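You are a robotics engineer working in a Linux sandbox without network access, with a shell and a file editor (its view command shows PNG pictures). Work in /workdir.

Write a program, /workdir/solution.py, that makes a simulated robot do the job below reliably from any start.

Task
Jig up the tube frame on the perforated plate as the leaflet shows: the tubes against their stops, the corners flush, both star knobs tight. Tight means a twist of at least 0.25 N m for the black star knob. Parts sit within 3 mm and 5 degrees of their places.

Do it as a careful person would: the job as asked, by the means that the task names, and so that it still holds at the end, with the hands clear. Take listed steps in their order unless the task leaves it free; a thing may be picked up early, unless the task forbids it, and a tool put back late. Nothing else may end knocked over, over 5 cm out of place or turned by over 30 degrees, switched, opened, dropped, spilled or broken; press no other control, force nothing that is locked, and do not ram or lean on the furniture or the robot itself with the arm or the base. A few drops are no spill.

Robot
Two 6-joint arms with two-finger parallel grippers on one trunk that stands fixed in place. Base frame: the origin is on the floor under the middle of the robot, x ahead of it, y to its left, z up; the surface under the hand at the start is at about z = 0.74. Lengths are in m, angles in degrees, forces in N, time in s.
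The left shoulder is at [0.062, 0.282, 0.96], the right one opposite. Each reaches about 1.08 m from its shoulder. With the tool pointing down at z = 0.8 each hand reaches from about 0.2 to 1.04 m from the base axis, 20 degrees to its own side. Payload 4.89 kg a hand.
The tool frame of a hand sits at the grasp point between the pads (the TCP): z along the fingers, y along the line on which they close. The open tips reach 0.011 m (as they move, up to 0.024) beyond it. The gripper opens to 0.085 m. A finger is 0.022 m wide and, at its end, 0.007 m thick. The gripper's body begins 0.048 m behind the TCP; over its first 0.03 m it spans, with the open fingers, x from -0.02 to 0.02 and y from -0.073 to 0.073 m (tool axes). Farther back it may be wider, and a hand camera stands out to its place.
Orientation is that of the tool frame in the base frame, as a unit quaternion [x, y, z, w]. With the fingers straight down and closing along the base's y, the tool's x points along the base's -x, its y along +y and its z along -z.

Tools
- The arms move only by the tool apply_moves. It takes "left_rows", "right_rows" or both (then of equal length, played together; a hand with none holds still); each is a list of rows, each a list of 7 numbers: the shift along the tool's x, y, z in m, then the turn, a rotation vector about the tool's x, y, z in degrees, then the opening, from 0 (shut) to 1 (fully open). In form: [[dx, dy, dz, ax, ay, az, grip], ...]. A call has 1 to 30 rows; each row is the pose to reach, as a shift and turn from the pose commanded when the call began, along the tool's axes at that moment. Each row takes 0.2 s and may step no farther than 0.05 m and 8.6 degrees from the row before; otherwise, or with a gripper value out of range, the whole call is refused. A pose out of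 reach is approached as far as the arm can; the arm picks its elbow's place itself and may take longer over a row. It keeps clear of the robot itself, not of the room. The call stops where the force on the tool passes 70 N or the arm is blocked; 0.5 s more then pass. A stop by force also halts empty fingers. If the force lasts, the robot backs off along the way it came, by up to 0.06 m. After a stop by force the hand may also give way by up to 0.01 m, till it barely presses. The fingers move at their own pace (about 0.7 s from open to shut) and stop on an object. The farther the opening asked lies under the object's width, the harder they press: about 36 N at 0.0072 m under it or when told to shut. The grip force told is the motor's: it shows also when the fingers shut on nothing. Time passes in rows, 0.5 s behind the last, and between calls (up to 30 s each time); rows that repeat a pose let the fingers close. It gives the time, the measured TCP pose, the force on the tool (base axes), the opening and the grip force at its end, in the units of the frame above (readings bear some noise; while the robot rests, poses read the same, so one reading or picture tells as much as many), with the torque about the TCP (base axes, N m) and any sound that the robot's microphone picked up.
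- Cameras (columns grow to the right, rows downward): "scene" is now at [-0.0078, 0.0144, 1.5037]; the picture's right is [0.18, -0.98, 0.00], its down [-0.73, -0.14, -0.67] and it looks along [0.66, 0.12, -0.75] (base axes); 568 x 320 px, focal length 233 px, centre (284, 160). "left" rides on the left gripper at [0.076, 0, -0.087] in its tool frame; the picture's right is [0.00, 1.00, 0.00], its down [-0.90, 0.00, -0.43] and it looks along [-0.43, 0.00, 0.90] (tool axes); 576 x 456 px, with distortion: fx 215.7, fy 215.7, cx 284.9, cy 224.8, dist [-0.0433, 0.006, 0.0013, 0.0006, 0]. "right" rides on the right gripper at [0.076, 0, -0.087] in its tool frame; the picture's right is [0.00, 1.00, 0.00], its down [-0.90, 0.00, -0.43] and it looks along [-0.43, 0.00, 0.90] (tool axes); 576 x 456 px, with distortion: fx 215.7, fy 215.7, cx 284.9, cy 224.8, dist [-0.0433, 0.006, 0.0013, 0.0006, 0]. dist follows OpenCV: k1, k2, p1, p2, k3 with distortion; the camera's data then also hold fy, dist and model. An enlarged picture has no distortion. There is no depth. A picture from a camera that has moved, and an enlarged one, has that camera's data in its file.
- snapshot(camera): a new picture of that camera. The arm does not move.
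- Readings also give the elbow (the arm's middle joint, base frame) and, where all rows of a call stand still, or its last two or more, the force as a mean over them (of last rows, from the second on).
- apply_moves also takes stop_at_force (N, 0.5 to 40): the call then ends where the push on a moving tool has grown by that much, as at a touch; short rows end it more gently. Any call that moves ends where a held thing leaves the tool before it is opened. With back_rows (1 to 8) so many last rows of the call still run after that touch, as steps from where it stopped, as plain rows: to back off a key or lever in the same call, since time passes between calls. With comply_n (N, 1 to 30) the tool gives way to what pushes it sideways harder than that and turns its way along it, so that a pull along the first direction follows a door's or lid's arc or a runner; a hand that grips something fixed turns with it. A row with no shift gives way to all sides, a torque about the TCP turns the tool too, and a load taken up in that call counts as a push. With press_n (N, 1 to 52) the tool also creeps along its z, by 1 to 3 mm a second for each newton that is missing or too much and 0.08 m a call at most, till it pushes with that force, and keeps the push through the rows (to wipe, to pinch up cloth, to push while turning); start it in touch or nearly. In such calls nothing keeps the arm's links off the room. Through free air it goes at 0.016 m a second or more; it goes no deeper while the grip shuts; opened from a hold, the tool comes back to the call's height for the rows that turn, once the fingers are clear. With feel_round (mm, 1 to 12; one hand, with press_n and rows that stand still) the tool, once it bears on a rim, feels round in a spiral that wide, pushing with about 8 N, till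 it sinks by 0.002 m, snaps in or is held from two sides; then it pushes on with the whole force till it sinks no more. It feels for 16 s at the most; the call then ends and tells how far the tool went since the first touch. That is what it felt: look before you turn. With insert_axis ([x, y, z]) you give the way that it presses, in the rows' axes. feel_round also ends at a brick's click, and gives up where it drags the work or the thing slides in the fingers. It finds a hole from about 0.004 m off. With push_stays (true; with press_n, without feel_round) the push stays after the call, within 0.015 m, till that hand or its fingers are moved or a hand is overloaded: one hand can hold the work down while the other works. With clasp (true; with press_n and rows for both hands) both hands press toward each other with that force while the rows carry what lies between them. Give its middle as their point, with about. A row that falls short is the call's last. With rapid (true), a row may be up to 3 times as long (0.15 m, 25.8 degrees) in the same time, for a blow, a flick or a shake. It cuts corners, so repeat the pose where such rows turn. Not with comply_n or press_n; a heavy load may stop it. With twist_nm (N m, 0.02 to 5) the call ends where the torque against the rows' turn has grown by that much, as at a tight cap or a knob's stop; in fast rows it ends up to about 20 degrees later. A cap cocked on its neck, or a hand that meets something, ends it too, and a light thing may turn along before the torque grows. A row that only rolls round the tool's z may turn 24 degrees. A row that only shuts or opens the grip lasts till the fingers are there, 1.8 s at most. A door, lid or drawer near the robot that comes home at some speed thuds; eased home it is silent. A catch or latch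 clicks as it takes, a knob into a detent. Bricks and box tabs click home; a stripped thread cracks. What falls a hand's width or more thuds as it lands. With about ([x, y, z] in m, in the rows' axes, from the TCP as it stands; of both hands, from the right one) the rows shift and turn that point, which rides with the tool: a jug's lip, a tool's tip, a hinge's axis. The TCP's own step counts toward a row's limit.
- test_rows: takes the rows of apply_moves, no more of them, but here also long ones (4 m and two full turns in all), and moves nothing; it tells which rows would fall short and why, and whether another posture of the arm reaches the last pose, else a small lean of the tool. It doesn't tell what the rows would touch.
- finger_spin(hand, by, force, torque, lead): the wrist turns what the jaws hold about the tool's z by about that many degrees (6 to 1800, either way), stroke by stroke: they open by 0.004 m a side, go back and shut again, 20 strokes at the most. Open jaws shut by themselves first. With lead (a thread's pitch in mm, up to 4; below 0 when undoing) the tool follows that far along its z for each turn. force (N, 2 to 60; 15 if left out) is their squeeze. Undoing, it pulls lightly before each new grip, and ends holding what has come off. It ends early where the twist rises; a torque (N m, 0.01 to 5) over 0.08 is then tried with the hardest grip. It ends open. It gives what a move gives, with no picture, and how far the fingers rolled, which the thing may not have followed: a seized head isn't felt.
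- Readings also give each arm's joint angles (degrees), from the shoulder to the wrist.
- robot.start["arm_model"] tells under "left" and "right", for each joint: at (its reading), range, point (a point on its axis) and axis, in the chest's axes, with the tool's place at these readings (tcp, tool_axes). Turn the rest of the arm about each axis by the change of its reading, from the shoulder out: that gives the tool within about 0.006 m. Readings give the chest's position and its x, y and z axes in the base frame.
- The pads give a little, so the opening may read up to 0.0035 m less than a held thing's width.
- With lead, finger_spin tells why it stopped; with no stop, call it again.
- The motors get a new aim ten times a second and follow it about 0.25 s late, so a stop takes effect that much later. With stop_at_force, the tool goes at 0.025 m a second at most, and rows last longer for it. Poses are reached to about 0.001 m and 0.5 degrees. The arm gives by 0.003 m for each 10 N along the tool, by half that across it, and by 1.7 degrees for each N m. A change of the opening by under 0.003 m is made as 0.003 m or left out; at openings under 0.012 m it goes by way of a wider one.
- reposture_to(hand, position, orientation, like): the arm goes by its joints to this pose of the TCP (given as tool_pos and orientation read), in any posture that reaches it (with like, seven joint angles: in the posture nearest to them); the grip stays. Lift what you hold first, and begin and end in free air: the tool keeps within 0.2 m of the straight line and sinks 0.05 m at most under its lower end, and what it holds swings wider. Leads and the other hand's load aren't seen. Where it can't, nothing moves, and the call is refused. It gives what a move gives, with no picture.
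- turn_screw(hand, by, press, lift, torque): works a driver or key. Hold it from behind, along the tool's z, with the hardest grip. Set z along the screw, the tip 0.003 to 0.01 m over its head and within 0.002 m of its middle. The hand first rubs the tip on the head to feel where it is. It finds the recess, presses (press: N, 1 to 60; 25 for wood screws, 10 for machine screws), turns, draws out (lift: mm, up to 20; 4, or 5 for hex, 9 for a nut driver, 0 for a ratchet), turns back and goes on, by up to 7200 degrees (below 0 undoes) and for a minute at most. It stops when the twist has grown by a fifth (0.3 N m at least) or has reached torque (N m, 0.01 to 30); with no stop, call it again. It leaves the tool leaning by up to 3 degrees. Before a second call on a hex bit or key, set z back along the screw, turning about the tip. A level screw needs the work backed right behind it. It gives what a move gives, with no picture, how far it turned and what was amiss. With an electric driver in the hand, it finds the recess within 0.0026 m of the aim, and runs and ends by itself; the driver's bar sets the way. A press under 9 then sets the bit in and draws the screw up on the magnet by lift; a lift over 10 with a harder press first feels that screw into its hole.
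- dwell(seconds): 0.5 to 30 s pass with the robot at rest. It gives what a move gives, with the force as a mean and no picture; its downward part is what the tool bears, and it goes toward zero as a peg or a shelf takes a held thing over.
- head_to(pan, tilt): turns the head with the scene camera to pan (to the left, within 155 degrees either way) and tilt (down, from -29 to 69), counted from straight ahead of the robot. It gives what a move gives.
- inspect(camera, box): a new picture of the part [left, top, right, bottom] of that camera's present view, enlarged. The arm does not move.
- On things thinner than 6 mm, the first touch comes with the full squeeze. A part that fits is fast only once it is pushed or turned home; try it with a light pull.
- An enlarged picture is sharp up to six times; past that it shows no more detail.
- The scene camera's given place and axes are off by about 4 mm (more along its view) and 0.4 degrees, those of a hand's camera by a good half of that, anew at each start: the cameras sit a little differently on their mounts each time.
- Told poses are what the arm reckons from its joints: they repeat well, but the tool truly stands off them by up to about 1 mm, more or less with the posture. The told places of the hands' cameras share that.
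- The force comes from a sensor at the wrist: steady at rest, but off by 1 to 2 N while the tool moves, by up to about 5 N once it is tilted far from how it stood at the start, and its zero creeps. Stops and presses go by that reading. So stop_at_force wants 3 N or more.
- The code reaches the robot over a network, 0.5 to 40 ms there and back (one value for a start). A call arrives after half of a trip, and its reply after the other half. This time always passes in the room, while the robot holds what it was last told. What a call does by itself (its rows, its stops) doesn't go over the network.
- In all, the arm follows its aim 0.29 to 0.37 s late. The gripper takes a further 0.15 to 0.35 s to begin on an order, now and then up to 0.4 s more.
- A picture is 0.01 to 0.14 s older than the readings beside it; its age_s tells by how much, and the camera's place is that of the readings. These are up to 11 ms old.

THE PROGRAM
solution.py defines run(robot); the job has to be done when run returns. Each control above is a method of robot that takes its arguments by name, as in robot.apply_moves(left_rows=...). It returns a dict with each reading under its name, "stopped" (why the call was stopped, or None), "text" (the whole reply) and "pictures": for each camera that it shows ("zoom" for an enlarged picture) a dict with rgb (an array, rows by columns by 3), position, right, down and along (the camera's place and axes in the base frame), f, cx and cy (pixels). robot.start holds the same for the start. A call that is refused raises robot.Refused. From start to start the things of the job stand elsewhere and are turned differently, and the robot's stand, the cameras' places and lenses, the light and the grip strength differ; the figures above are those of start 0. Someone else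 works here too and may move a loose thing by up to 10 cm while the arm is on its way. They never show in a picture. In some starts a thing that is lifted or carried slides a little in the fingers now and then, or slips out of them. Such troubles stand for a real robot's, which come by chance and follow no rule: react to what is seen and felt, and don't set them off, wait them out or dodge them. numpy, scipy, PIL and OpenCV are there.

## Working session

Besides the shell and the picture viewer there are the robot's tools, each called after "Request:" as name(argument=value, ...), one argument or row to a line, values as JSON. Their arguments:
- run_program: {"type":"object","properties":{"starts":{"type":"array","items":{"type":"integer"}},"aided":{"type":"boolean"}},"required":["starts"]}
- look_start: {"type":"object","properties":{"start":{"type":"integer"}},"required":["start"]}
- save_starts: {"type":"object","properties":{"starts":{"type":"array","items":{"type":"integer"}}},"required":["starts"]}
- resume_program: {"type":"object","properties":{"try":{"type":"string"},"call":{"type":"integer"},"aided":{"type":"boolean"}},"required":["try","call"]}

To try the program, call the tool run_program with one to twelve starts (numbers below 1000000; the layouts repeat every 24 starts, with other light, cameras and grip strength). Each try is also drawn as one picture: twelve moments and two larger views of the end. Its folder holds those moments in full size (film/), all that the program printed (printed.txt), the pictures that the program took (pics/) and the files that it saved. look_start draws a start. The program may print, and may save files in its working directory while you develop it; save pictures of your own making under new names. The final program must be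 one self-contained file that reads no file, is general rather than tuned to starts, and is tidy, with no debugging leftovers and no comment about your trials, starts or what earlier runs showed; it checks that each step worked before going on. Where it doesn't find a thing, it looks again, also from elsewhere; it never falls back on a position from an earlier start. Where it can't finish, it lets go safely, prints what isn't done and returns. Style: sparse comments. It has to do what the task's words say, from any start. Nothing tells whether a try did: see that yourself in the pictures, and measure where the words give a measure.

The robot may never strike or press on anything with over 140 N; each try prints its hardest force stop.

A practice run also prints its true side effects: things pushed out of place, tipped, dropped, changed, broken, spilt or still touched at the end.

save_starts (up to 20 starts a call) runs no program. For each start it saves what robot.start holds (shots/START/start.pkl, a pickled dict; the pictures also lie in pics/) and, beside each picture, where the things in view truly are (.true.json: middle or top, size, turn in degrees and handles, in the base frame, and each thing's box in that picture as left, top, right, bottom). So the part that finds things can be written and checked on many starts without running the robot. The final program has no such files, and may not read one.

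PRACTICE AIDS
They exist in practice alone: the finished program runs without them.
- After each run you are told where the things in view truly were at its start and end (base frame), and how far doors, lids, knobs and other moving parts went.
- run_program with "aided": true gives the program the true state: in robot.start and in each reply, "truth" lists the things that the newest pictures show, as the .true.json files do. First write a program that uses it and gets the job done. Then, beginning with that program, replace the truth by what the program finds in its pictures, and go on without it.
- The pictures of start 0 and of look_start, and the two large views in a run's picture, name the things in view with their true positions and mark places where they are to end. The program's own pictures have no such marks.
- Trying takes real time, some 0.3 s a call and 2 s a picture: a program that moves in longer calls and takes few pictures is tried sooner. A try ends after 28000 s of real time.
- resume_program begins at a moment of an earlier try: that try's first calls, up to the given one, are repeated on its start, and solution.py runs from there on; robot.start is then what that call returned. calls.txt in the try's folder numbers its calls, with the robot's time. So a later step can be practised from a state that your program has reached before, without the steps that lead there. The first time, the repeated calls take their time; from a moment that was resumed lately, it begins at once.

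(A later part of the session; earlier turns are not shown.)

Request:
run_program(
  starts=[60,61,62,63,64,65,66,67,68,69,70,71],
  aided=false,
)

```text
start 60: the program ran to its end; ended at 895 s after 503 calls; force stops 0; side effects: none; picture: runs/036_start60/film.png
truly, at the start (base frame, m): silver stop middle [0.57, 0.23, 0.766], turned -90.0 degrees; silver stop middle [0.564, 0.14, 0.76], turned -17.0 degrees; silver stop middle [0.62, 0.23, 0.766], turned -90.0 degrees; silver stop middle [0.612, 0.14, 0.76], turned -52.0 degrees; silver stop middle [0.67, 0.23, 0.766], turned -90.0 degrees; silver stop middle [0.67, 0.18, 0.766], turned -90.0 degrees; brass locating pin middle [0.789, 0.235, 0.751], turned -90.0 degrees; brass locating pin middle [0.552, -0.004, 0.764], turned 9.0 degrees; long square tube middle [0.697, -0.261, 0.752], turned -172.0 degrees; short square tube middle [0.618, -0.427, 0.752], turned 5.0 degrees; orange clamp bar middle [0.655, 0.305, 0.746], turned -83.0 degrees; thrust ring middle [0.836, 0.339, 0.744], turned 145.0 degrees; long square tube middle [0.69, -0.334, 0.752], turned 1.0 degrees; short square tube middle [0.829, -0.421, 0.752], turned 9.0 degrees; orange clamp bar middle [0.709, 0.449, 0.746], turned 60.0 degrees; thrust ring middle [0.589, 0.384, 0.744], turned -116.0 degrees
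truly, at the end (base frame, m): silver stop middle [0.795, 0.05, 0.784], turned 133.0 degrees; silver stop middle [0.795, -0.15, 0.784], turned -84.0 degrees; silver stop middle [0.695, -0.2, 0.784], turned -128.0 degrees; silver stop middle [0.595, 0.05, 0.784], turned -113.0 degrees; silver stop middle [0.695, 0.1, 0.784], turned -128.0 degrees; silver stop middle [0.595, -0.15, 0.784], turned -157.0 degrees; brass locating pin middle [0.645, -0.05, 0.788], turned -177.0 degrees; brass locating pin middle [0.555, 0.031, 0.752], turned -2.0 degrees; long square tube middle [0.697, -0.261, 0.752], turned -172.0 degrees; short square tube middle [0.618, -0.427, 0.752], turned 5.0 degrees; orange clamp bar middle [0.655, 0.305, 0.746], turned -83.0 degrees; thrust ring middle [0.836, 0.339, 0.744], turned 145.0 degrees; long square tube middle [0.69, -0.334, 0.752], turned 1.0 degrees; short square tube middle [0.829, -0.421, 0.752], turned 9.0 degrees; orange clamp bar middle [0.709, 0.449, 0.746], turned 60.0 degrees; thrust ring middle [0.589, 0.384, 0.744], turned -116.0 degrees
the stop is no longer there; looking again
stopped in row 9 (left hand): the held thing left the tool; the commanded pose is now the measured one; looking again
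stopped in row 4 (left hand): the held thing left the tool; the commanded pose is now the measured one; looking again
stopped in row 3 (left hand): the held thing left the tool; the commanded pose is now the measured one; looking again
no pin is within reach; looking again
no pin is within reach; looking again
no pin is within reach; looking again
no pin is within reach; looking again
no pin is within reach; looking again
no pin is within reach; looking again
no pin is within reach; looking again
Stopped: a pin could not be put in place
Not done: pin at D4, long tube at B5-F5, long tube at B1-F1, short tube at A3, short tube at G3, cross plate at D3, bar at B3, bar at F3, ring at B3, ring at F3, knob at B3, knob at F3

start 61: the program ran to its end; ended at 961 s after 520 calls; force stops 0; side effects: none; picture: runs/036_start61/film.png
truly, at the start (base frame, m): silver stop middle [0.557, 0.408, 0.752], turned 90.0 degrees; silver stop middle [0.61, 0.339, 0.76], turned -75.0 degrees; silver stop middle [0.67, 0.43, 0.766], turned -90.0 degrees; silver stop middle [0.67, 0.38, 0.766], turned -90.0 degrees; silver stop middle [0.72, 0.43, 0.766], turned -90.0 degrees; silver stop middle [0.72, 0.38, 0.766], turned -90.0 degrees; brass locating pin middle [0.622, 0.559, 0.764], turned -179.0 degrees; brass locating pin middle [0.94, 0.483, 0.764], turned -98.0 degrees; long square tube middle [0.772, -0.072, 0.752], turned 9.0 degrees; short square tube middle [0.68, -0.311, 0.752], turned 160.0 degrees; orange clamp bar middle [0.645, 0.509, 0.746], turned -90.0 degrees; thrust ring middle [0.978, 0.401, 0.744], turned 158.0 degrees; long square tube middle [0.74, -0.134, 0.752], turned 1.0 degrees; short square tube middle [0.992, -0.169, 0.752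], turned -41.0 degrees; orange clamp bar middle [0.736, 0.631, 0.746], turned 45.0 degrees; thrust ring middle [0.952, 0.604, 0.744], turned -6.0 degrees
truly, at the end (base frame, m): silver stop middle [0.845, 0.05, 0.784], turned 18.0 degrees; silver stop middle [0.645, 0.25, 0.784], turned 1.0 degrees; silver stop middle [0.845, 0.25, 0.784], turned -99.0 degrees; silver stop middle [0.645, 0.05, 0.784], turned -123.0 degrees; silver stop middle [0.745, 0.0, 0.784], turned -145.0 degrees; silver stop middle [0.745, 0.3, 0.784], turned -134.0 degrees; brass locating pin middle [0.795, 0.15, 0.788], turned 85.0 degrees; brass locating pin middle [0.695, 0.15, 0.788], turned -134.0 degrees; long square tube middle [0.82, 0.149, 0.794], turned -90.0 degrees; short square tube middle [0.745, 0.275, 0.794], turned 180.0 degrees; orange clamp bar middle [0.745, 0.25, 0.813], turned -90.0 degrees; thrust ring middle [0.746, 0.05, 0.823], turned 151.0 degrees; long square tube middle [0.67, 0.149, 0.794], turned -90.0 degrees; short square tube middle [0.746, 0.024, 0.794], turned 0.0 degrees; orange clamp bar middle [0.746, 0.05, 0.813], turned 90.0 degrees; drilled cross plate middle [0.745, 0.15, 0.795], turned 90.0 degrees
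stopped in row 5 (left hand): the held thing left the tool; the commanded pose is now the measured one; looking again
The frame is jigged up and both knobs are tight.

start 62: the program ran to its end; ended at 867 s after 493 calls; force stops 0; side effects: none; picture: runs/036_start62/film.png
truly, at the start (base frame, m): silver stop middle [0.52, 0.23, 0.766], turned -90.0 degrees; silver stop middle [0.508, 0.105, 0.76], turned -57.0 degrees; silver stop middle [0.522, 0.284, 0.76], turned 90.0 degrees; silver stop middle [0.57, 0.18, 0.766], turned -90.0 degrees; silver stop middle [0.62, 0.23, 0.766], turned -90.0 degrees; silver stop middle [0.62, 0.18, 0.766], turned -90.0 degrees; brass locating pin middle [0.696, 0.361, 0.764], turned -5.0 degrees; brass locating pin middle [0.789, 0.022, 0.764], turned 113.0 degrees; long square tube middle [0.667, -0.258, 0.752], turned -6.0 degrees; short square tube middle [0.606, -0.427, 0.752], turned 144.0 degrees; orange clamp bar middle [0.8, 0.495, 0.746], turned 140.0 degrees; thrust ring middle [0.597, 0.322, 0.744], turned -98.0 degrees; long square tube middle [0.615, -0.333, 0.752], turned -3.0 degrees; short square tube middle [0.763, -0.409, 0.752], turned -166.0 degrees; orange clamp bar middle [0.574, 0.383, 0.746], turned -98.0 degrees; thrust ring middle [0.607, 0.443, 0.744], turned 179.0 degrees
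truly, at the end (base frame, m): silver stop middle [0.745, 0.05, 0.784], turned -113.0 degrees; silver stop middle [0.545, 0.05, 0.784], turned -19.0 degrees; silver stop middle [0.745, -0.15, 0.784], turned 66.0 degrees; silver stop middle [0.545, -0.15, 0.784], turned -104.0 degrees; silver stop middle [0.645, -0.2, 0.784], turned -90.0 degrees; silver stop middle [0.645, 0.1, 0.784], turned -79.0 degrees; brass locating pin middle [0.695, -0.05, 0.788], turned -35.0 degrees; brass locating pin middle [0.595, -0.05, 0.788], turned 83.0 degrees; long square tube middle [0.57, -0.05, 0.794], turned 90.0 degrees; short square tube middle [0.645, -0.175, 0.794], turned 180.0 degrees; orange clamp bar middle [0.645, -0.15, 0.813], turned 90.0 degrees; thrust ring middle [0.645, 0.05, 0.823], turned -120.0 degrees; long square tube middle [0.72, -0.05, 0.794], turned 90.0 degrees; short square tube middle [0.646, 0.075, 0.794], turned 180.0 degrees; orange clamp bar middle [0.645, 0.05, 0.813], turned -90.0 degrees; thrust ring middle [0.645, -0.15, 0.823], turned 127.0 degrees
stopped in row 5 (right hand): the held thing left the tool; the commanded pose is now the measured one; looking again
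The frame is jigged up and both knobs are tight.

start 63: the program ran to its end; ended at 787 s after 441 calls; force stops 0; side effects: none; picture: runs/036_start63/film.png
truly, at the start (base frame, m): silver stop middle [0.579, 0.407, 0.76], turned -102.0 degrees; silver stop middle [0.584, 0.32, 0.76], turned 153.0 degrees; silver stop middle [0.67, 0.38, 0.766], turned -90.0 degrees; silver stop middle [0.67, 0.33, 0.766], turned -90.0 degrees; silver stop middle [0.72, 0.38, 0.766], turned -90.0 degrees; silver stop middle [0.72, 0.33, 0.766], turned -90.0 degrees; brass locating pin middle [0.829, 0.567, 0.764], turned 145.0 degrees; brass locating pin middle [0.785, 0.463, 0.764], turned 132.0 degrees; long square tube middle [0.776, -0.107, 0.752], turned 10.0 degrees; short square tube middle [0.642, -0.253, 0.752], turned 4.0 degrees; orange clamp bar middle [0.652, 0.487, 0.746], turned -97.0 degrees; thrust ring middle [0.776, 0.521, 0.744], turned -117.0 degrees; long square tube middle [0.758, -0.19, 0.752], turned -3.0 degrees; short square tube middle [0.882, -0.274, 0.752], turned -6.0 degrees; orange clamp bar middle [0.698, 0.638, 0.746], turned -175.0 degrees; thrust ring middle [0.94, 0.365, 0.744], turned 138.0 degrees
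truly, at the end (base frame, m): silver stop middle [0.845, 0.0, 0.784], turned -118.0 degrees; silver stop middle [0.645, 0.0, 0.784], turned 130.0 degrees; silver stop middle [0.845, 0.2, 0.784], turned -103.0 degrees; silver stop middle [0.645, 0.2, 0.784], turned -98.0 degrees; silver stop middle [0.745, -0.05, 0.784], turned -146.0 degrees; silver stop middle [0.745, 0.25, 0.784], turned -158.0 degrees; brass locating pin middle [0.795, 0.1, 0.788], turned 109.0 degrees; brass locating pin middle [0.695, 0.1, 0.788], turned 102.0 degrees; long square tube middle [0.67, 0.099, 0.794], turned -90.0 degrees; short square tube middle [0.745, 0.225, 0.794], turned -1.0 degrees; orange clamp bar middle [0.745, 0.2, 0.813], turned -90.0 degrees; thrust ring middle [0.746, 0.0, 0.823], turned -155.0 degrees; long square tube middle [0.82, 0.099, 0.794], turned -90.0 degrees; short square tube middle [0.745, -0.026, 0.794], turned 0.0 degrees; orange clamp bar middle [0.745, -0.001, 0.813], turned 90.0 degrees; thrust ring middle [0.746, 0.2, 0.823], turned 123.0 degrees
The frame is jigged up and both knobs are tight.

start 64: the program ran to its end; ended at 903 s after 492 calls; force stops 0; side effects: none; picture: runs/036_start64/film.png
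truly, at the start (base frame, m): silver stop middle [0.52, 0.28, 0.766], turned -90.0 degrees; silver stop middle [0.515, 0.187, 0.76], turned 108.0 degrees; silver stop middle [0.57, 0.28, 0.766], turned -90.0 degrees; silver stop middle [0.57, 0.23, 0.766], turned -90.0 degrees; silver stop middle [0.62, 0.28, 0.766], turned -90.0 degrees; silver stop middle [0.62, 0.23, 0.766], turned -90.0 degrees; brass locating pin middle [0.778, 0.425, 0.764], turned -169.0 degrees; brass locating pin middle [0.721, 0.352, 0.764], turned 118.0 degrees; long square tube middle [0.63, -0.192, 0.752], turned -6.0 degrees; short square tube middle [0.545, -0.362, 0.752], turned 15.0 degrees; orange clamp bar middle [0.602, 0.356, 0.746], turned -93.0 degrees; thrust ring middle [0.706, 0.55, 0.744], turned -53.0 degrees; long square tube middle [0.7, -0.277, 0.752], turned -1.0 degrees; short square tube middle [0.711, -0.38, 0.752], turned -2.0 degrees; orange clamp bar middle [0.577, 0.44, 0.746], turned -94.0 degrees; thrust ring middle [0.881, 0.441, 0.744], turned -168.0 degrees
truly, at the end (base frame, m): silver stop middle [0.745, -0.1, 0.784], turned -112.0 degrees; silver stop middle [0.545, 0.1, 0.784], turned 26.0 degrees; silver stop middle [0.745, 0.1, 0.784], turned -99.0 degrees; silver stop middle [0.545, -0.1, 0.784], turned -113.0 degrees; silver stop middle [0.645, -0.15, 0.784], turned -134.0 degrees; silver stop middle [0.645, 0.15, 0.784], turned -101.0 degrees; brass locating pin middle [0.695, 0.0, 0.788], turned 161.0 degrees; brass locating pin middle [0.595, 0.0, 0.788], turned 79.0 degrees; long square tube middle [0.57, 0.0, 0.794], turned 90.0 degrees; short square tube middle [0.645, 0.125, 0.794], turned 0.0 degrees; orange clamp bar middle [0.646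, 0.1, 0.813], turned -90.0 degrees; thrust ring middle [0.645, -0.1, 0.823], turned -106.0 degrees; long square tube middle [0.72, 0.0, 0.794], turned 90.0 degrees; short square tube middle [0.644, -0.125, 0.794], turned 0.0 degrees; orange clamp bar middle [0.645, -0.101, 0.813], turned -90.0 degrees; drilled cross plate middle [0.645, 0.0, 0.795], turned 90.0 degrees
stopped in row 3 (right hand): the held thing left the tool; the commanded pose is now the measured one; looking again
The frame is jigged up and both knobs are tight.

start 65: the program ran to its end; ended at 865 s after 493 calls; force stops 0; side effects: none; picture: runs/036_start65/film.png
truly, at the start (base frame, m): silver stop middle [0.542, 0.403, 0.76], turned -125.0 degrees; silver stop middle [0.57, 0.28, 0.766], turned -90.0 degrees; silver stop middle [0.62, 0.33, 0.766], turned -90.0 degrees; silver stop middle [0.62, 0.28, 0.766], turned -90.0 degrees; silver stop middle [0.67, 0.33, 0.766], turned -90.0 degrees; silver stop middle [0.67, 0.28, 0.766], turned -90.0 degrees; brass locating pin middle [0.944, 0.468, 0.764], turned 125.0 degrees; brass locating pin middle [0.752, 0.479, 0.764], turned 119.0 degrees; long square tube middle [0.726, -0.163, 0.752], turned 12.0 degrees; short square tube middle [0.61, -0.307, 0.752], turned -4.0 degrees; orange clamp bar middle [0.657, 0.402, 0.746], turned -93.0 degrees; thrust ring middle [0.826, 0.533, 0.744], turned -177.0 degrees; long square tube middle [0.657, -0.243, 0.752], turned -2.0 degrees; short square tube middle [0.885, -0.351, 0.752], turned -13.0 degrees; orange clamp bar middle [0.628, 0.53, 0.746], turned 74.0 degrees; thrust ring middle [0.752, 0.532, 0.744], turned -164.0 degrees
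truly, at the end (base frame, m): silver stop middle [0.795, -0.05, 0.784], turned -153.0 degrees; silver stop middle [0.595, -0.05, 0.784], turned -113.0 degrees; silver stop middle [0.795, 0.15, 0.784], turned -99.0 degrees; silver stop middle [0.595, 0.15, 0.784], turned -75.0 degrees; silver stop middle [0.695, -0.1, 0.784], turned -134.0 degrees; silver stop middle [0.695, 0.2, 0.784], turned -98.0 degrees; brass locating pin middle [0.745, 0.05, 0.788], turned 94.0 degrees; brass locating pin middle [0.645, 0.05, 0.788], turned 82.0 degrees; long square tube middle [0.77, 0.05, 0.794], turned -90.0 degrees; short square tube middle [0.694, 0.175, 0.794], turned 0.0 degrees; orange clamp bar middle [0.695, 0.15, 0.813], turned -90.0 degrees; thrust ring middle [0.695, -0.05, 0.823], turned 139.0 degrees; long square tube middle [0.62, 0.049, 0.794], turned 90.0 degrees; short square tube middle [0.695, -0.075, 0.794], turned 0.0 degrees; orange clamp bar middle [0.696, -0.05, 0.813], turned 90.0 degrees; thrust ring middle [0.695, 0.15, 0.823], turned 161.0 degrees
the ring was missed; looking again
The frame is jigged up and both knobs are tight.

start 66: the program ran to its end; ended at 953 s after 550 calls; force stops 0; side effects: none; picture: runs/036_start66/film.png
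truly, at the start (base frame, m): silver stop middle [0.511, 0.397, 0.752], turned -90.0 degrees; silver stop middle [0.56, 0.34, 0.76], turned 96.0 degrees; silver stop middle [0.62, 0.43, 0.766], turned -90.0 degrees; silver stop middle [0.62, 0.38, 0.766], turned -90.0 degrees; silver stop middle [0.67, 0.43, 0.766], turned -90.0 degrees; silver stop middle [0.67, 0.38, 0.766], turned -90.0 degrees; brass locating pin middle [0.587, 0.666, 0.764], turned 130.0 degrees; brass locating pin middle [0.862, 0.406, 0.764], turned -121.0 degrees; long square tube middle [0.715, -0.044, 0.752], turned 8.0 degrees; short square tube middle [0.674, -0.264, 0.752], turned 174.0 degrees; orange clamp bar middle [0.607, 0.501, 0.746], turned -96.0 degrees; thrust ring middle [0.999, 0.357, 0.744], turned 109.0 degrees; long square tube middle [0.689, -0.156, 0.752], turned 8.0 degrees; short square tube middle [0.86, -0.167, 0.752], turned 86.0 degrees; orange clamp bar middle [0.604, 0.587, 0.746], turned -98.0 degrees; thrust ring middle [0.839, 0.616, 0.744], turned -68.0 degrees
truly, at the end (base frame, m): silver stop middle [0.795, 0.05, 0.784], turned 40.0 degrees; silver stop middle [0.595, 0.25, 0.784], turned 146.0 degrees; silver stop middle [0.795, 0.25, 0.784], turned -101.0 degrees; silver stop middle [0.595, 0.05, 0.784], turned -146.0 degrees; silver stop middle [0.695, 0.0, 0.784], turned -148.0 degrees; silver stop middle [0.695, 0.3, 0.784], turned -157.0 degrees; brass locating pin middle [0.745, 0.15, 0.788], turned 85.0 degrees; brass locating pin middle [0.645, 0.15, 0.788], turned -143.0 degrees; long square tube middle [0.62, 0.15, 0.794], turned -90.0 degrees; short square tube middle [0.695, 0.275, 0.794], turned 180.0 degrees; orange clamp bar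 middle [0.696, 0.25, 0.813], turned -90.0 degrees; thrust ring middle [0.999, 0.357, 0.744], turned 109.0 degrees; long square tube middle [0.77, 0.149, 0.794], turned -90.0 degrees; short square tube middle [0.695, 0.024, 0.794], turned 0.0 degrees; orange clamp bar middle [0.695, 0.05, 0.813], turned -90.0 degrees; thrust ring middle [0.695, 0.25, 0.823], turned -98.0 degrees
stopped in row 3 (left hand): the held thing left the tool; the commanded pose is now the measured one; looking again
the long tube was missed; looking again
the hand fell short; looking again
the hand fell short; looking again
the hand fell short; looking again
the hand fell short; looking again
the hand fell short; looking again
the hand fell short; looking again
the hand fell short; looking again
Stopped: a ring could not be put in place
Not done: ring at F3, knob at B3, knob at F3

start 67: the program ran to its end; ended at 1932 s after 822 calls; force stops 0; side effects: jig stop on the floor; picture: runs/036_start67/film.png
truly, at the start (base frame, m): silver stop middle [0.413, 0.295, 0.76], turned 146.0 degrees; silver stop middle [0.448, 0.18, 0.76], turned 172.0 degrees; silver stop middle [0.52, 0.28, 0.766], turned -90.0 degrees; silver stop middle [0.52, 0.23, 0.766], turned -90.0 degrees; silver stop middle [0.57, 0.28, 0.766], turned -90.0 degrees; silver stop middle [0.57, 0.23, 0.766], turned -90.0 degrees; brass locating pin middle [0.724, 0.444, 0.764], turned -2.0 degrees; brass locating pin middle [0.757, 0.386, 0.764], turned 60.0 degrees; long square tube middle [0.63, -0.207, 0.752], turned 11.0 degrees; short square tube middle [0.457, -0.46, 0.752], turned -115.0 degrees; orange clamp bar middle [0.53, 0.355, 0.746], turned -91.0 degrees; thrust ring middle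 [0.434, 0.549, 0.744], turned 33.0 degrees; long square tube middle [0.581, -0.285, 0.752], turned -4.0 degrees; short square tube middle [0.627, -0.356, 0.752], turned 3.0 degrees; orange clamp bar middle [0.537, 0.439, 0.746], turned -85.0 degrees; thrust ring middle [0.675, 0.361, 0.744], turned 155.0 degrees
truly, at the end (base frame, m): silver stop middle [0.695, 0.1, 0.784], turned -160.0 degrees; silver stop middle [0.557, 0.156, 0.013], turned 91.0 degrees; silver stop middle [0.595, -0.15, 0.784], turned -125.0 degrees; silver stop middle [0.495, 0.1, 0.784], turned -97.0 degrees; silver stop middle [0.595, 0.15, 0.784], turned -128.0 degrees; silver stop middle [0.495, -0.1, 0.784], turned -105.0 degrees; brass locating pin middle [0.724, 0.444, 0.764], turned -2.0 degrees; brass locating pin middle [0.757, 0.386, 0.764], turned 60.0 degrees; long square tube middle [0.63, -0.207, 0.752], turned 11.0 degrees; short square tube middle [0.457, -0.46, 0.752], turned -115.0 degrees; orange clamp bar middle [0.53, 0.355, 0.746], turned -91.0 degrees; thrust ring middle [0.434, 0.549, 0.744], turned 33.0 degrees; long square tube middle [0.581, -0.285, 0.752], turned -4.0 degrees; short square tube middle [0.627, -0.356, 0.752], turned 3.0 degrees; orange clamp bar middle [0.537, 0.439, 0.746], turned -85.0 degrees; thrust ring middle [0.675, 0.361, 0.744], turned 155.0 degrees
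stopped in row 6 (right hand): the held thing left the tool; the commanded pose is now the measured one; looking again
stopped in row 4 (left hand): the held thing left the tool; the commanded pose is now the measured one; looking again
no stop is within reach; looking again
no stop is within reach; looking again
no stop is within reach; looking again
no stop is within reach; looking again
no stop is within reach; looking again
no stop is within reach; looking again
no stop is within reach; looking again
Stopped: a stop could not be put in place
Not done: stop at F5, pin at D2, pin at D4, long tube at B5-F5, long tube at B1-F1, short tube at A3, short tube at G3, cross plate at D3, bar at B3, bar at F3, ring at B3, ring at F3, knob at B3, knob at F3

start 68: the program ran to its end; ended at 870 s after 491 calls; force stops 0; side effects: none; picture: runs/036_start68/film.png
truly, at the start (base frame, m): silver stop middle [0.578, 0.304, 0.76], turned 107.0 degrees; silver stop middle [0.575, 0.145, 0.76], turned 12.0 degrees; silver stop middle [0.67, 0.28, 0.766], turned -90.0 degrees; silver stop middle [0.692, 0.191, 0.76], turned 159.0 degrees; silver stop middle [0.72, 0.28, 0.766], turned -90.0 degrees; silver stop middle [0.72, 0.23, 0.766], turned -90.0 degrees; brass locating pin middle [0.656, 0.549, 0.764], turned -178.0 degrees; brass locating pin middle [0.984, 0.363, 0.764], turned -82.0 degrees; long square tube middle [0.754, -0.225, 0.752], turned -2.0 degrees; short square tube middle [0.626, -0.385, 0.752], turned -26.0 degrees; orange clamp bar middle [0.693, 0.357, 0.746], turned -94.0 degrees; thrust ring middle [0.581, 0.213, 0.744], turned 156.0 degrees; long square tube middle [0.757, -0.274, 0.752], turned -2.0 degrees; short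 square tube middle [0.978, -0.254, 0.752], turned 170.0 degrees; orange clamp bar middle [0.887, 0.558, 0.746], turned -65.0 degrees; thrust ring middle [0.704, 0.474, 0.744], turned 88.0 degrees
truly, at the end (base frame, m): silver stop middle [0.845, -0.1, 0.784], turned 84.0 degrees; silver stop middle [0.645, 0.1, 0.784], turned 5.0 degrees; silver stop middle [0.845, 0.1, 0.784], turned -104.0 degrees; silver stop middle [0.645, -0.1, 0.784], turned 89.0 degrees; silver stop middle [0.745, -0.15, 0.784], turned -135.0 degrees; silver stop middle [0.745, 0.15, 0.784], turned -98.0 degrees; brass locating pin middle [0.795, 0.0, 0.788], turned 137.0 degrees; brass locating pin middle [0.695, 0.0, 0.788], turned -112.0 degrees; long square tube middle [0.82, 0.0, 0.794], turned 90.0 degrees; short square tube middle [0.745, 0.125, 0.794], turned 0.0 degrees; orange clamp bar middle [0.746, 0.1, 0.813], turned -90.0 degrees; thrust ring middle [0.745, 0.099, 0.823], turned 134.0 degrees; long square tube middle [0.67, 0.0, 0.794], turned 90.0 degrees; short square tube middle [0.744, -0.125, 0.794], turned -180.0 degrees; orange clamp bar middle [0.744, -0.1, 0.813], turned -90.0 degrees; thrust ring middle [0.745, -0.1, 0.823], turned 43.0 degrees
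stopped in row 5 (right hand): the held thing left the tool; the commanded pose is now the measured one; looking again
The frame is jigged up and both knobs are tight.

start 69: the program ran to its end; ended at 769 s after 444 calls; force stops 0; side effects: none; picture: runs/036_start69/film.png
truly, at the start (base frame, m): silver stop middle [0.52, 0.23, 0.766], turned -90.0 degrees; silver stop middle [0.52, 0.18, 0.766], turned -90.0 degrees; silver stop middle [0.57, 0.23, 0.766], turned -90.0 degrees; silver stop middle [0.57, 0.18, 0.766], turned -90.0 degrees; silver stop middle [0.707, 0.324, 0.76], turned 118.0 degrees; silver stop middle [0.62, 0.18, 0.766], turned -90.0 degrees; brass locating pin middle [0.463, 0.058, 0.764], turned 52.0 degrees; brass locating pin middle [0.923, 0.254, 0.764], turned 120.0 degrees; long square tube middle [0.651, -0.272, 0.752], turned 6.0 degrees; short square tube middle [0.573, -0.448, 0.752], turned -23.0 degrees; orange clamp bar middle [0.551, 0.3, 0.746], turned -87.0 degrees; thrust ring middle [0.734, 0.399, 0.744], turned 57.0 degrees; long square tube middle [0.67, -0.342, 0.752], turned 0.0 degrees; short square tube middle [0.837, -0.403, 0.752], turned -164.0 degrees; orange clamp bar middle [0.555, 0.455, 0.746], turned -46.0 degrees; thrust ring middle [0.785, 0.187, 0.744], turned 110.0 degrees
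truly, at the end (base frame, m): silver stop middle [0.745, -0.15, 0.784], turned -103.0 degrees; silver stop middle [0.545, 0.05, 0.784], turned -98.0 degrees; silver stop middle [0.645, -0.2, 0.784], turned -101.0 degrees; silver stop middle [0.545, -0.15, 0.784], turned -104.0 degrees; silver stop middle [0.745, 0.05, 0.784], turned 102.0 degrees; silver stop middle [0.645, 0.1, 0.784], turned -79.0 degrees; brass locating pin middle [0.595, -0.05, 0.788], turned 52.0 degrees; brass locating pin middle [0.695, -0.05, 0.788], turned 91.0 degrees; long square tube middle [0.72, -0.049, 0.794], turned 90.0 degrees; short square tube middle [0.645, -0.176, 0.794], turned 0.0 degrees; orange clamp bar middle [0.645, 0.05, 0.813], turned -90.0 degrees; thrust ring middle [0.645, -0.15, 0.823], turned 13.0 degrees; long square tube middle [0.57, -0.049, 0.794], turned 90.0 degrees; short square tube middle [0.645, 0.075, 0.794], turned 180.0 degrees; orange clamp bar middle [0.645, -0.151, 0.813], turned -90.0 degrees; thrust ring middle [0.645, 0.05, 0.823], turned 96.0 degrees
The frame is jigged up and both knobs are tight.

start 70: the program ran to its end; ended at 898 s after 502 calls; force stops 0; side effects: none; picture: runs/036_start70/film.png
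truly, at the start (base frame, m): silver stop middle [0.505, 0.401, 0.76], turned 103.0 degrees; silver stop middle [0.524, 0.28, 0.76], turned 128.0 degrees; silver stop middle [0.62, 0.33, 0.766], turned -90.0 degrees; silver stop middle [0.62, 0.28, 0.766], turned -90.0 degrees; silver stop middle [0.67, 0.33, 0.766], turned -90.0 degrees; silver stop middle [0.67, 0.28, 0.766], turned -90.0 degrees; brass locating pin middle [0.839, 0.464, 0.764], turned -55.0 degrees; brass locating pin middle [0.828, 0.372, 0.764], turned -174.0 degrees; long square tube middle [0.7, -0.147, 0.752], turned -5.0 degrees; short square tube middle [0.584, -0.301, 0.752], turned -16.0 degrees; orange clamp bar middle [0.625, 0.402, 0.746], turned -96.0 degrees; long square tube middle [0.778, -0.223, 0.752], turned -5.0 degrees; short square tube middle [0.83, -0.302, 0.752], turned 166.0 degrees; orange clamp bar middle [0.598, 0.534, 0.746], turned 66.0 degrees; thrust ring middle [0.736, 0.563, 0.744], turned 80.0 degrees; drilled cross plate middle [0.633, -0.424, 0.745], turned -124.0 degrees
truly, at the end (base frame, m): silver stop middle [0.795, -0.05, 0.784], turned 78.0 degrees; silver stop middle [0.595, -0.05, 0.784], turned 104.0 degrees; silver stop middle [0.795, 0.15, 0.784], turned -99.0 degrees; silver stop middle [0.595, 0.15, 0.784], turned -102.0 degrees; silver stop middle [0.695, -0.1, 0.784], turned -134.0 degrees; silver stop middle [0.695, 0.2, 0.784], turned -98.0 degrees; brass locating pin middle [0.745, 0.05, 0.788], turned -86.0 degrees; brass locating pin middle [0.645, 0.05, 0.788], turned 156.0 degrees; long square tube middle [0.62, 0.051, 0.794], turned 90.0 degrees; short square tube middle [0.695, 0.175, 0.794], turned -1.0 degrees; orange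 clamp bar middle [0.696, 0.15, 0.813], turned -90.0 degrees; long square tube middle [0.77, 0.051, 0.794], turned 90.0 degrees; short square tube middle [0.695, -0.075, 0.794], turned -180.0 degrees; orange clamp bar middle [0.695, -0.05, 0.813], turned 90.0 degrees; thrust ring middle [0.695, -0.05, 0.823], turned 27.0 degrees; drilled cross plate middle [0.696, 0.05, 0.795], turned -90.0 degrees
stopped in row 5 (right hand): the held thing left the tool; the commanded pose is now the measured one; looking again
The frame is jigged up and both knobs are tight.

start 71: the program ran to its end; ended at 1161 s after 599 calls; force stops 0; side effects: none; picture: runs/036_start71/film.png
truly, at the start (base frame, m): silver stop middle [0.62, 0.38, 0.766], turned -90.0 degrees; silver stop middle [0.62, 0.33, 0.766], turned -90.0 degrees; silver stop middle [0.67, 0.38, 0.766], turned -90.0 degrees; silver stop middle [0.666, 0.293, 0.76], turned -180.0 degrees; silver stop middle [0.849, 0.412, 0.76], turned 172.0 degrees; silver stop middle [0.72, 0.33, 0.766], turned -90.0 degrees; brass locating pin middle [0.607, 0.092, 0.764], turned 147.0 degrees; brass locating pin middle [0.893, 0.3, 0.764], turned 142.0 degrees; long square tube middle [0.742, -0.103, 0.752], turned -179.0 degrees; short square tube middle [0.741, -0.236, 0.752], turned -7.0 degrees; orange clamp bar middle [0.646, 0.446, 0.746], turned -94.0 degrees; thrust ring middle [0.699, 0.589, 0.744], turned 38.0 degrees; long square tube middle [0.71, -0.168, 0.752], turned -1.0 degrees; short square tube middle [0.91, -0.241, 0.752], turned -6.0 degrees; orange clamp bar middle [0.949, 0.525, 0.746], turned 93.0 degrees; thrust ring middle [0.8, 0.665, 0.744], turned -105.0 degrees
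truly, at the end (base frame, m): silver stop middle [0.845, 0.0, 0.784], turned -112.0 degrees; silver stop middle [0.645, 0.2, 0.784], turned -100.0 degrees; silver stop middle [0.745, -0.05, 0.784], turned -145.0 degrees; silver stop middle [0.645, 0.0, 0.784], turned -113.0 degrees; silver stop middle [0.845, 0.2, 0.784], turned 157.0 degrees; silver stop middle [0.745, 0.25, 0.784], turned -126.0 degrees; brass locating pin middle [0.695, 0.1, 0.788], turned 133.0 degrees; brass locating pin middle [0.795, 0.1, 0.788], turned 127.0 degrees; long square tube middle [0.67, 0.099, 0.794], turned 90.0 degrees; short square tube middle [0.745, 0.225, 0.794], turned 0.0 degrees; orange clamp bar middle [0.745, 0.199, 0.813], turned -90.0 degrees; thrust ring middle [0.745, 0.2, 0.823], turned 8.0 degrees; long square tube middle [0.82, 0.1, 0.794], turned -90.0 degrees; short square tube middle [0.745, -0.026, 0.794], turned 0.0 degrees; orange clamp bar middle [0.745, 0.0, 0.813], turned 90.0 degrees; thrust ring middle [0.745, 0.0, 0.823], turned -158.0 degrees
something is in the way of the long tube; looking again
stopped in row 5 (left hand): the held thing left the tool; the commanded pose is now the measured one; looking again
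stopped in row 5 (left hand): the held thing left the tool; the commanded pose is now the measured one; looking again
The frame is jigged up and both knobs are tight.
```

```bash
cd /workdir && cat lg.py x_debug.py ed.py && ls runs/036_start60 runs/036_start60/pics | head -40
```

```text
import sys,re
# lg.py run start_pattern nth nlines
run,pat,nth,n=sys.argv[1],sys.argv[2],int(sys.argv[3]),int(sys.argv[4]); back=int(sys.argv[5]) if len(sys.argv)>5 else 0
L=open(f'runs/{run}/log.txt').read().splitlines()
idx=[i for i,l in enumerate(L) if re.search(pat,l)]
i=idx[nth]
for l in L[max(i-back,0):i+n]:
    if l.startswith(('as_seen','look_at','  look')): 
        if l.startswith('  look'): print(l,end=';')
        continue
    l=re.sub(r'stopped in row (\d+) \(\w+ hand\): (.{0,28}).*',r'STOP\1 \2',l).replace("{'stop_at_force': ","{f").replace('aim ','')
    print(re.sub(r'\s+',' ',l)[:230])


# ======== development logging only
import pickle as _pickle, time as _time
_run = run
TRUTH = {}
def run(robot):
    log = open("log.txt", "w"); views = []; events = []
    def P(*a):
        print(*a, file=log, flush=True)
    np.set_printoptions(precision=4, suppress=True, linewidth=200)
    play, look, read = Arm.play, Arm.look, Arm.read
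    def _read(self, reply):
        self.reply = reply; self.force = np.array(reply[self.side + "_force"]); return read(self, reply)
    Arm.read = _read
    class Tap:
        def __getattr__(self, n): return getattr(robot, n)
        def inspect(self, **k):
            r = robot.inspect(**k); TRUTH[len(views)] = r.get("truth") or []; return r
    def _play(self, rows, **o):
        r = play(self, rows, **o)
        P(f"  t{r['t']:.1f} {self.side[0]} n{len(rows)} {o or ''} aim {self.aim[:3]} {self.aim[3:].round(1)} w{self.opening*1e3:.1f} F{self.force.round(1)} T{self.torque.round(2)}", r["stopped"] or "", r.get("sound") or "")
        if "feel_round" in o or "twist_nm" in o: P("     ", [l for l in r["text"].splitlines() if not l.startswith(("left_", "right_", "chest", "head", "t:"))])
        return r
    def _look(self, *a, **k):
        v = look(self, *a, **k); v.n = len(views)
        views.append(dict(light=True, n=v.n, mount=self.mount and (self.mount.p, self.mount.R), tool=(v.tool.p, v.tool.R), opening=v.opening, told=(v.told.p, v.told.R), f=v.f, centre=v.centre, side=self.side, t=self.reply["t"], truth=TRUTH.get(v.n)))
        P(f"  look #{v.n}")
        return v
    Arm.play, Arm.look = _play, _look
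    def show(x):
        if isinstance(x, Part): return f"<{x.kind} {x.middle} b{x.bearing:.1f} t{np.degrees(np.arccos(np.clip(x.pose.R[2,2],-1,1))):.0f} m{x.merit:.2f}>"
        if isinstance(x, Pose): return f"<{x.p} {turn_of(x.R).round(1)}>"
        if isinstance(x, Transfer): return f"[{x.arm.side} {show(x.part)} pick{x.pick} place{x.place} open{x.grasp.opening:.3f} c{x.cost:.1f}]"
        if isinstance(x, Slide): return f"[{x.arm.side} {show(x.part)} pick{x.pick} shift{x.shifts} c{x.cost:.1f}]"
        if isinstance(x, View): return f"#{x.n}"
        if isinstance(x, list) and x: return f"{len(x)}x{show(x[0])}"
        return str(x) if isinstance(x, (str, float, int, bool, np.ndarray, np.bool_, type(None))) else type(x).__name__
    def note(kind, v, **k): views[v.n].setdefault("notes", []).append(dict(what=kind, **k))
    pk = lambda p: p and (p.kind, p.pose.p, p.pose.R, p.merit)
    def state(b): return dict(plate=(b.plate.p, b.plate.R), rack=pk(b.rack), leaflet=pk(b.leaflet), bare=b.bare, corners=b.corners, loose=[pk(p) for p in b.loose], placed=[pk(p) for p in b.placed], misses=list(b.misses))
    def dump(): _pickle.dump(views, open("views.pkl", "wb")); _pickle.dump(events, open("events.pkl", "wb"))
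    def wrap_(name):
        f = getattr(Job, name)
        def g(self, *a, **k):
            P(name, *map(show, a))
            if name in ("search", "step_toward", "tighten"): dump()
            if name in ("study", "search", "step_toward", "peek"):
                events.append(dict(what=name, bench=state(self.bench), n=len(views), args=[pk(p) for p in a[0]] if name == "study" else pk(a[0]) if name == "step_toward" else None, arm=self.arm.side)); e = events[-1]
            try: r = f(self, *a, **k)
            except Exception as x:
                P(" !", name, repr(x)); raise
            if r is not None: P(" ->", name, show(r))
            if name == "study":
                e["result"] = pk(r); c = (r or a[0][0]).middle; rel = lambda c: ((np.array(c) - [*self.bench.plate.p[:2], TABLE]) * 1e3).round().astype(int)
                T = [t for i in range(e["n"], len(views)) for t in TRUTH.get(i, []) if np.linalg.norm(t["centre"] - c) < .03]
                t = min(T, key=lambda t: np.linalg.norm(t["centre"] - c), default=None)
                line = f"STUDY {a[0][0].kind} g{a[0][0].merit:.2f} at {rel(c)} -> " + (f"{r.kind} t{np.degrees(np.arccos(np.clip(r.pose.R[2,2],-1,1))):.0f} m{r.merit:.2f}" if r else "None") + (f" | true t{t['tilt']} err {((c - t['centre']) * 1e3).round().astype(int)}" if t else "")
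                P(line); print(line)
            if name == "search":
                P("   missing", {k: self.bench.missing(k) for k in COUNTS if self.bench.missing(k)}, "plate", show(self.bench.plate)); [P("   ", show(p)) for p in self.bench.loose]
            if name == "as_seen": note("target", a[0], part=r.kind, pose=(r.pose.p, r.pose.R), goal=(a[1].pose.p, a[1].pose.R), plate=(self.bench.plate.p, self.bench.plate.R))
            return r
        setattr(Job, name, g)
    for n in "look_again search study step_toward take look_at as_seen insert set_down fit_in drag draw peek check empty_hand tighten".split(): wrap_(n)
    G = globals(); fh, cf = G["fit_held"], G["confirmed"]
    def _fh(view, load):
        both = fh(view, load); r = both[0]; d = r.p - load.pose.p
        P("   held", load.kind, "d", (d * 1e3).round(2), "turn", turn_of(r.R @ load.pose.R.T).round(1), "alt", ((both[1].p - load.pose.p) * 1e3).round(1))
        note("held", view, part=load.kind, before=(load.pose.p, load.pose.R), pose=(r.p, r.R)); return both
    def _cf(view, part, span):
        r = cf(view, part, span)
        if view.camera.p[2] < 1.08:
            P("   confirmed", show(r), "d", None if r is None else ((r.middle - part.middle) * 1e3).round(2))
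            note("confirm", view, part=part.kind, before=(part.pose.p, part.pose.R), pose=r and (r.pose.p, r.pose.R))
        return r
    G["fit_held"], G["confirmed"] = _fh, _cf
    try: _run(Tap())
    finally:
        import resource; dump(); P("rss", resource.getrusage(0).ru_maxrss // 1024, "cpu", round(_time.process_time()))
def sub(f,*pairs):
    import glob
    p=glob.glob(f'/workdir/src/p{f}_*.py')[0]; s=open(p).read()
    for a,b in zip(pairs[::2],pairs[1::2]):
        assert s.count(a)==1,(s.count(a),a)
        s=s.replace(a,b)
    open(p,'w').write(s)
runs/036_start60:
calls.txt
film
film.png
pics
printed.txt
solution.py

runs/036_start60/pics:
000_left.json
000_left.png
000_right.json
000_right.png
000_scene.json
000_scene.png
004_zoom.json
004_zoom.png
006_zoom.json
006_zoom.png
009_zoom.json
009_zoom.png
011_zoom.json
011_zoom.png
014_zoom.json
014_zoom.png
016_zoom.json
016_zoom.png
018_zoom.json
018_zoom.png
021_zoom.json
021_zoom.png
025_zoom.json
025_zoom.png
027_zoom.json
027_zoom.png
030_zoom.json
030_zoom.png
032_zoom.json
032_zoom.png
035_zoom.json
```

View /workdir/runs/036_start60/film.png

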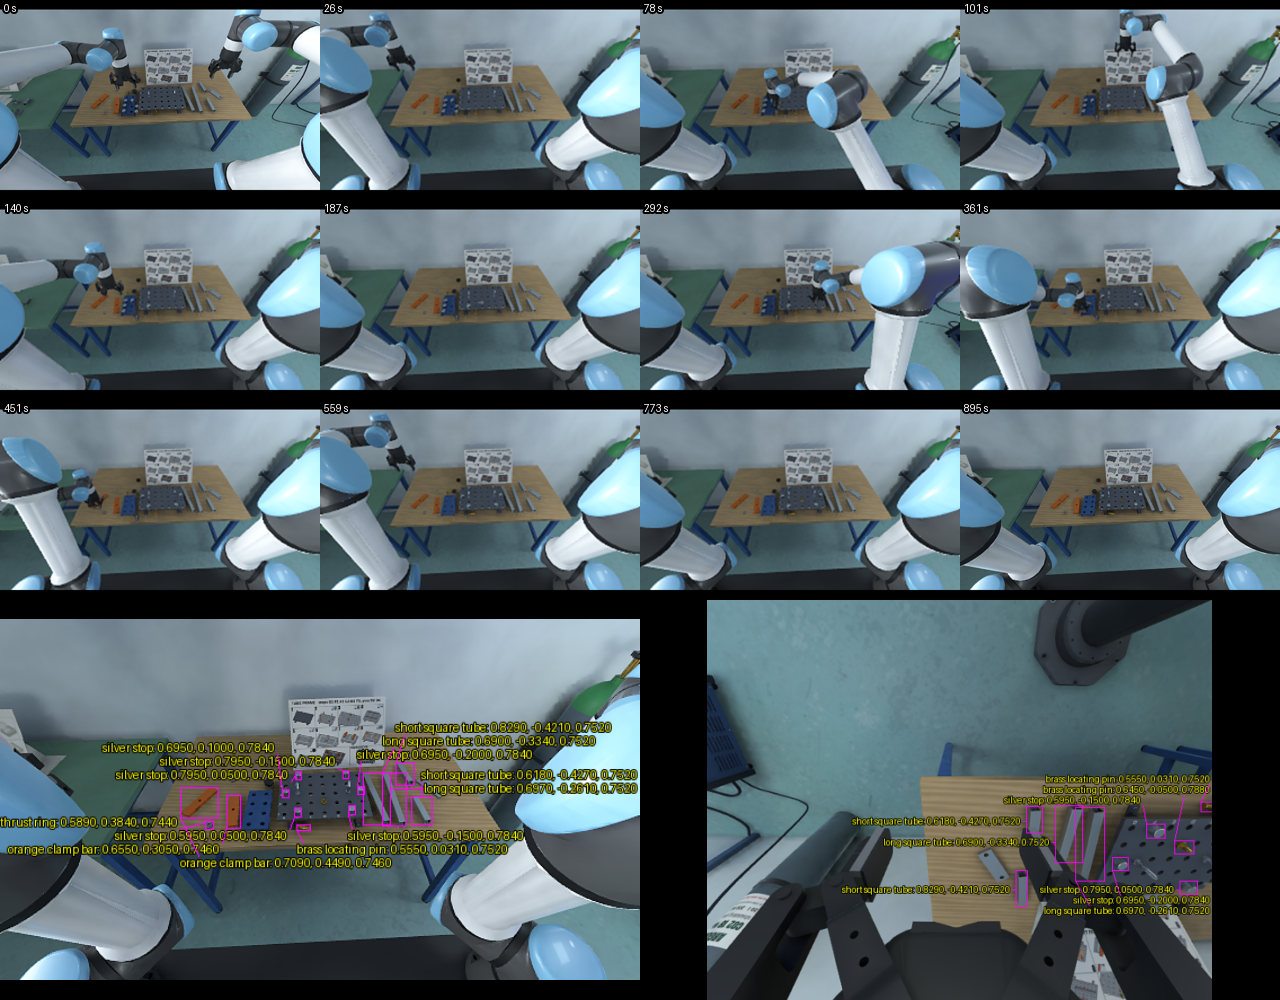

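```bash
cd /workdir && cat runs/036_start60/calls.txt | cut -c1-170 | sed -n 205,330p; ls runs/036_start60/pics | grep png | tr '\n' ' '
```

```text
205 379.1 s inspect
206 382.1 s apply_moves
207 386.6 s apply_moves
208 386.6 s inspect
209 389.2 s apply_moves
210 389.2 s inspect
211 391.6 s apply_moves
212 391.6 s inspect
213 394.0 s apply_moves
214 394.0 s inspect
215 396.4 s apply_moves
216 396.4 s inspect
217 406.3 s apply_moves
218 408.5 s apply_moves
219 408.5 s inspect
220 410.5 s apply_moves
221 410.5 s inspect
222 412.5 s apply_moves
223 412.5 s inspect
224 414.7 s apply_moves
225 414.7 s inspect
226 426.9 s apply_moves
227 426.9 s inspect
228 428.5 s apply_moves
229 431.4 s apply_moves
230 432.9 s apply_moves
231 434.3 s apply_moves
232 437.6 s apply_moves
233 438.9 s apply_moves
234 438.9 s inspect
235 440.9 s apply_moves
236 442.0 s apply_moves
237 443.2 s apply_moves
238 445.7 s apply_moves
239 445.7 s inspect
240 447.3 s apply_moves
241 450.0 s apply_moves
242 451.3 s apply_moves
243 452.7 s apply_moves
244 456.4 s apply_moves
245 456.4 s inspect
246 457.8 s apply_moves
247 460.9 s apply_moves
248 462.2 s apply_moves
249 463.3 s apply_moves
250 464.8 s apply_moves
251 464.8 s inspect
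252 467.7 s apply_moves
253 469.8 s apply_moves
254 471.5 s apply_moves
255 471.5 s inspect
256 473.2 s apply_moves
257 476.1 s apply_moves
258 477.4 s apply_moves
259 478.7 s apply_moves
260 481.2 s apply_moves
261 482.7 s apply_moves
262 482.7 s inspect
263 484.7 s apply_moves
264 486.0 s apply_moves
265 487.2 s apply_moves
266 489.7 s apply_moves
267 489.8 s inspect
268 491.4 s apply_moves
269 494.3 s apply_moves
270 495.8 s apply_moves
271 497.1 s apply_moves
272 500.4 s apply_moves
273 501.7 s apply_moves
274 501.8 s inspect
275 503.8 s apply_moves
276 505.1 s apply_moves
277 507.4 s apply_moves
278 509.7 s apply_moves
279 509.8 s inspect
280 512.5 s apply_moves
281 515.2 s apply_moves
282 516.5 s apply_moves
283 518.0 s apply_moves
284 522.2 s apply_moves
285 523.7 s apply_moves
286 523.7 s inspect
287 525.1 s apply_moves
288 528.0 s apply_moves
289 529.7 s apply_moves
290 530.8 s apply_moves
291 532.3 s apply_moves
292 532.4 s inspect
293 535.0 s apply_moves
294 535.0 s inspect
295 536.6 s apply_moves
296 539.5 s apply_moves
297 540.8 s apply_moves
298 542.3 s apply_moves
299 543.8 s apply_moves
300 545.1 s apply_moves
301 546.8 s apply_moves
302 548.9 s apply_moves
303 549.0 s inspect
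304 551.3 s apply_moves
305 551.4 s inspect
306 553.8 s apply_moves
307 553.8 s inspect
308 556.2 s apply_moves
309 556.2 s inspect
310 558.6 s apply_moves
311 558.6 s inspect
312 561.7 s apply_moves
313 566.1 s apply_moves
314 566.2 s inspect
315 568.8 s apply_moves
316 568.8 s inspect
317 571.2 s apply_moves
318 571.2 s inspect
319 573.6 s apply_moves
320 573.6 s inspect
321 576.0 s apply_moves
322 576.1 s inspect
323 585.7 s apply_moves
324 585.8 s inspect
325 587.7 s apply_moves
326 587.7 s inspect
327 589.7 s apply_moves
328 589.7 s inspect
329 591.9 s apply_moves
330 591.9 s inspect
000_left.png 000_right.png 000_scene.png 004_zoom.png 006_zoom.png 009_zoom.png 011_zoom.png 014_zoom.png 016_zoom.png 018_zoom.png 021_zoom.png 025_zoom.png 027_zoom.png 030_zoom.png 032_zoom.png 035_zoom.png 037_zoom.png 039_zoom.png 042_zoom.png 046_zoom.png 054_zoom.png 061_zoom.png 064_zoom.png 068_zoom.png 070_zoom.png 072_zoom.png 075_zoom.png 077_zoom.png 081_zoom.png 083_zoom.png 085_zoom.png 088_zoom.png 090_zoom.png 093_zoom.png 095_zoom.png 097_zoom.png 099_zoom.png 102_zoom.png 113_zoom.png 116_zoom.png 118_zoom.png 120_zoom.png 122_zoom.png 126_zoom.png 128_zoom.png 130_zoom.png 133_zoom.png 135_zoom.png 138_zoom.png 140_zoom.png 142_zoom.png 144_zoom.png 147_zoom.png 149_zoom.png 151_zoom.png 153_zoom.png 156_zoom.png 163_zoom.png 169_zoom.png 176_zoom.png 182_zoom.png 186_zoom.png 192_zoom.png 199_zoom.png 201_zoom.png 208_zoom.png 215_zoom.png 219_zoom.png 229_zoom.png 231_zoom.png 233_zoom.png 235_zoom.png 237_zoom.png 241_zoom.png 243_zoom.png 245_zoom.png 247_zoom.png 249_zoom.png 253_zoom.png 255_zoom.png 257_zoom.png 259_zoom.png 261_zoom.png 269_zoom.png 274_zoom.png 281_zoom.png 287_zoom.png 291_zoom.png 299_zoom.png 304_zoom.png 312_zoom.png 317_zoom.png 324_zoom.png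 331_zoom.png 333_zoom.png 342_zoom.png 344_zoom.png 346_zoom.png 348_zoom.png 351_zoom.png 354_zoom.png 356_zoom.png 358_zoom.png 360_zoom.png 362_zoom.png 364_zoom.png 366_zoom.png 369_zoom.png 371_zoom.png 375_zoom.png 382_zoom.png 387_zoom.png 395_zoom.png 400_zoom.png 407_zoom.png 413_zoom.png 416_zoom.png 419_zoom.png 421_zoom.png 423_zoom.png 425_zoom.png 428_zoom.png 430_zoom.png 432_zoom.png 434_zoom.png 436_zoom.png 439_zoom.png 441_zoom.png 444_zoom.png 446_zoom.png 448_zoom.png 451_zoom.png 453_zoom.png 455_zoom.png 457_zoom.png 459_zoom.png 462_zoom.png 464_zoom.png 466_zoom.png 468_zoom.png 470_zoom.png 474_zoom.png 476_zoom.png 478_zoom.png 480_zoom.png 482_zoom.png 485_zoom.png 487_zoom.png 489_zoom.png 491_zoom.png 493_zoom.png 496_zoom.png 499_zoom.png 501_zoom.png 503_zoom.png 505_zoom.png 508_zoom.png 510_zoom.png 512_zoom.png 514_zoom.png 516_zoom.png 519_zoom.png 521_zoom.png 523_zoom.png 525_zoom.png 527_zoom.png 531_zoom.png 533_zoom.png 535_zoom.png 537_zoom.png 539_zoom.png 542_zoom.png 544_zoom.png 546_zoom.png 548_zoom.png 550_zoom.png 
```

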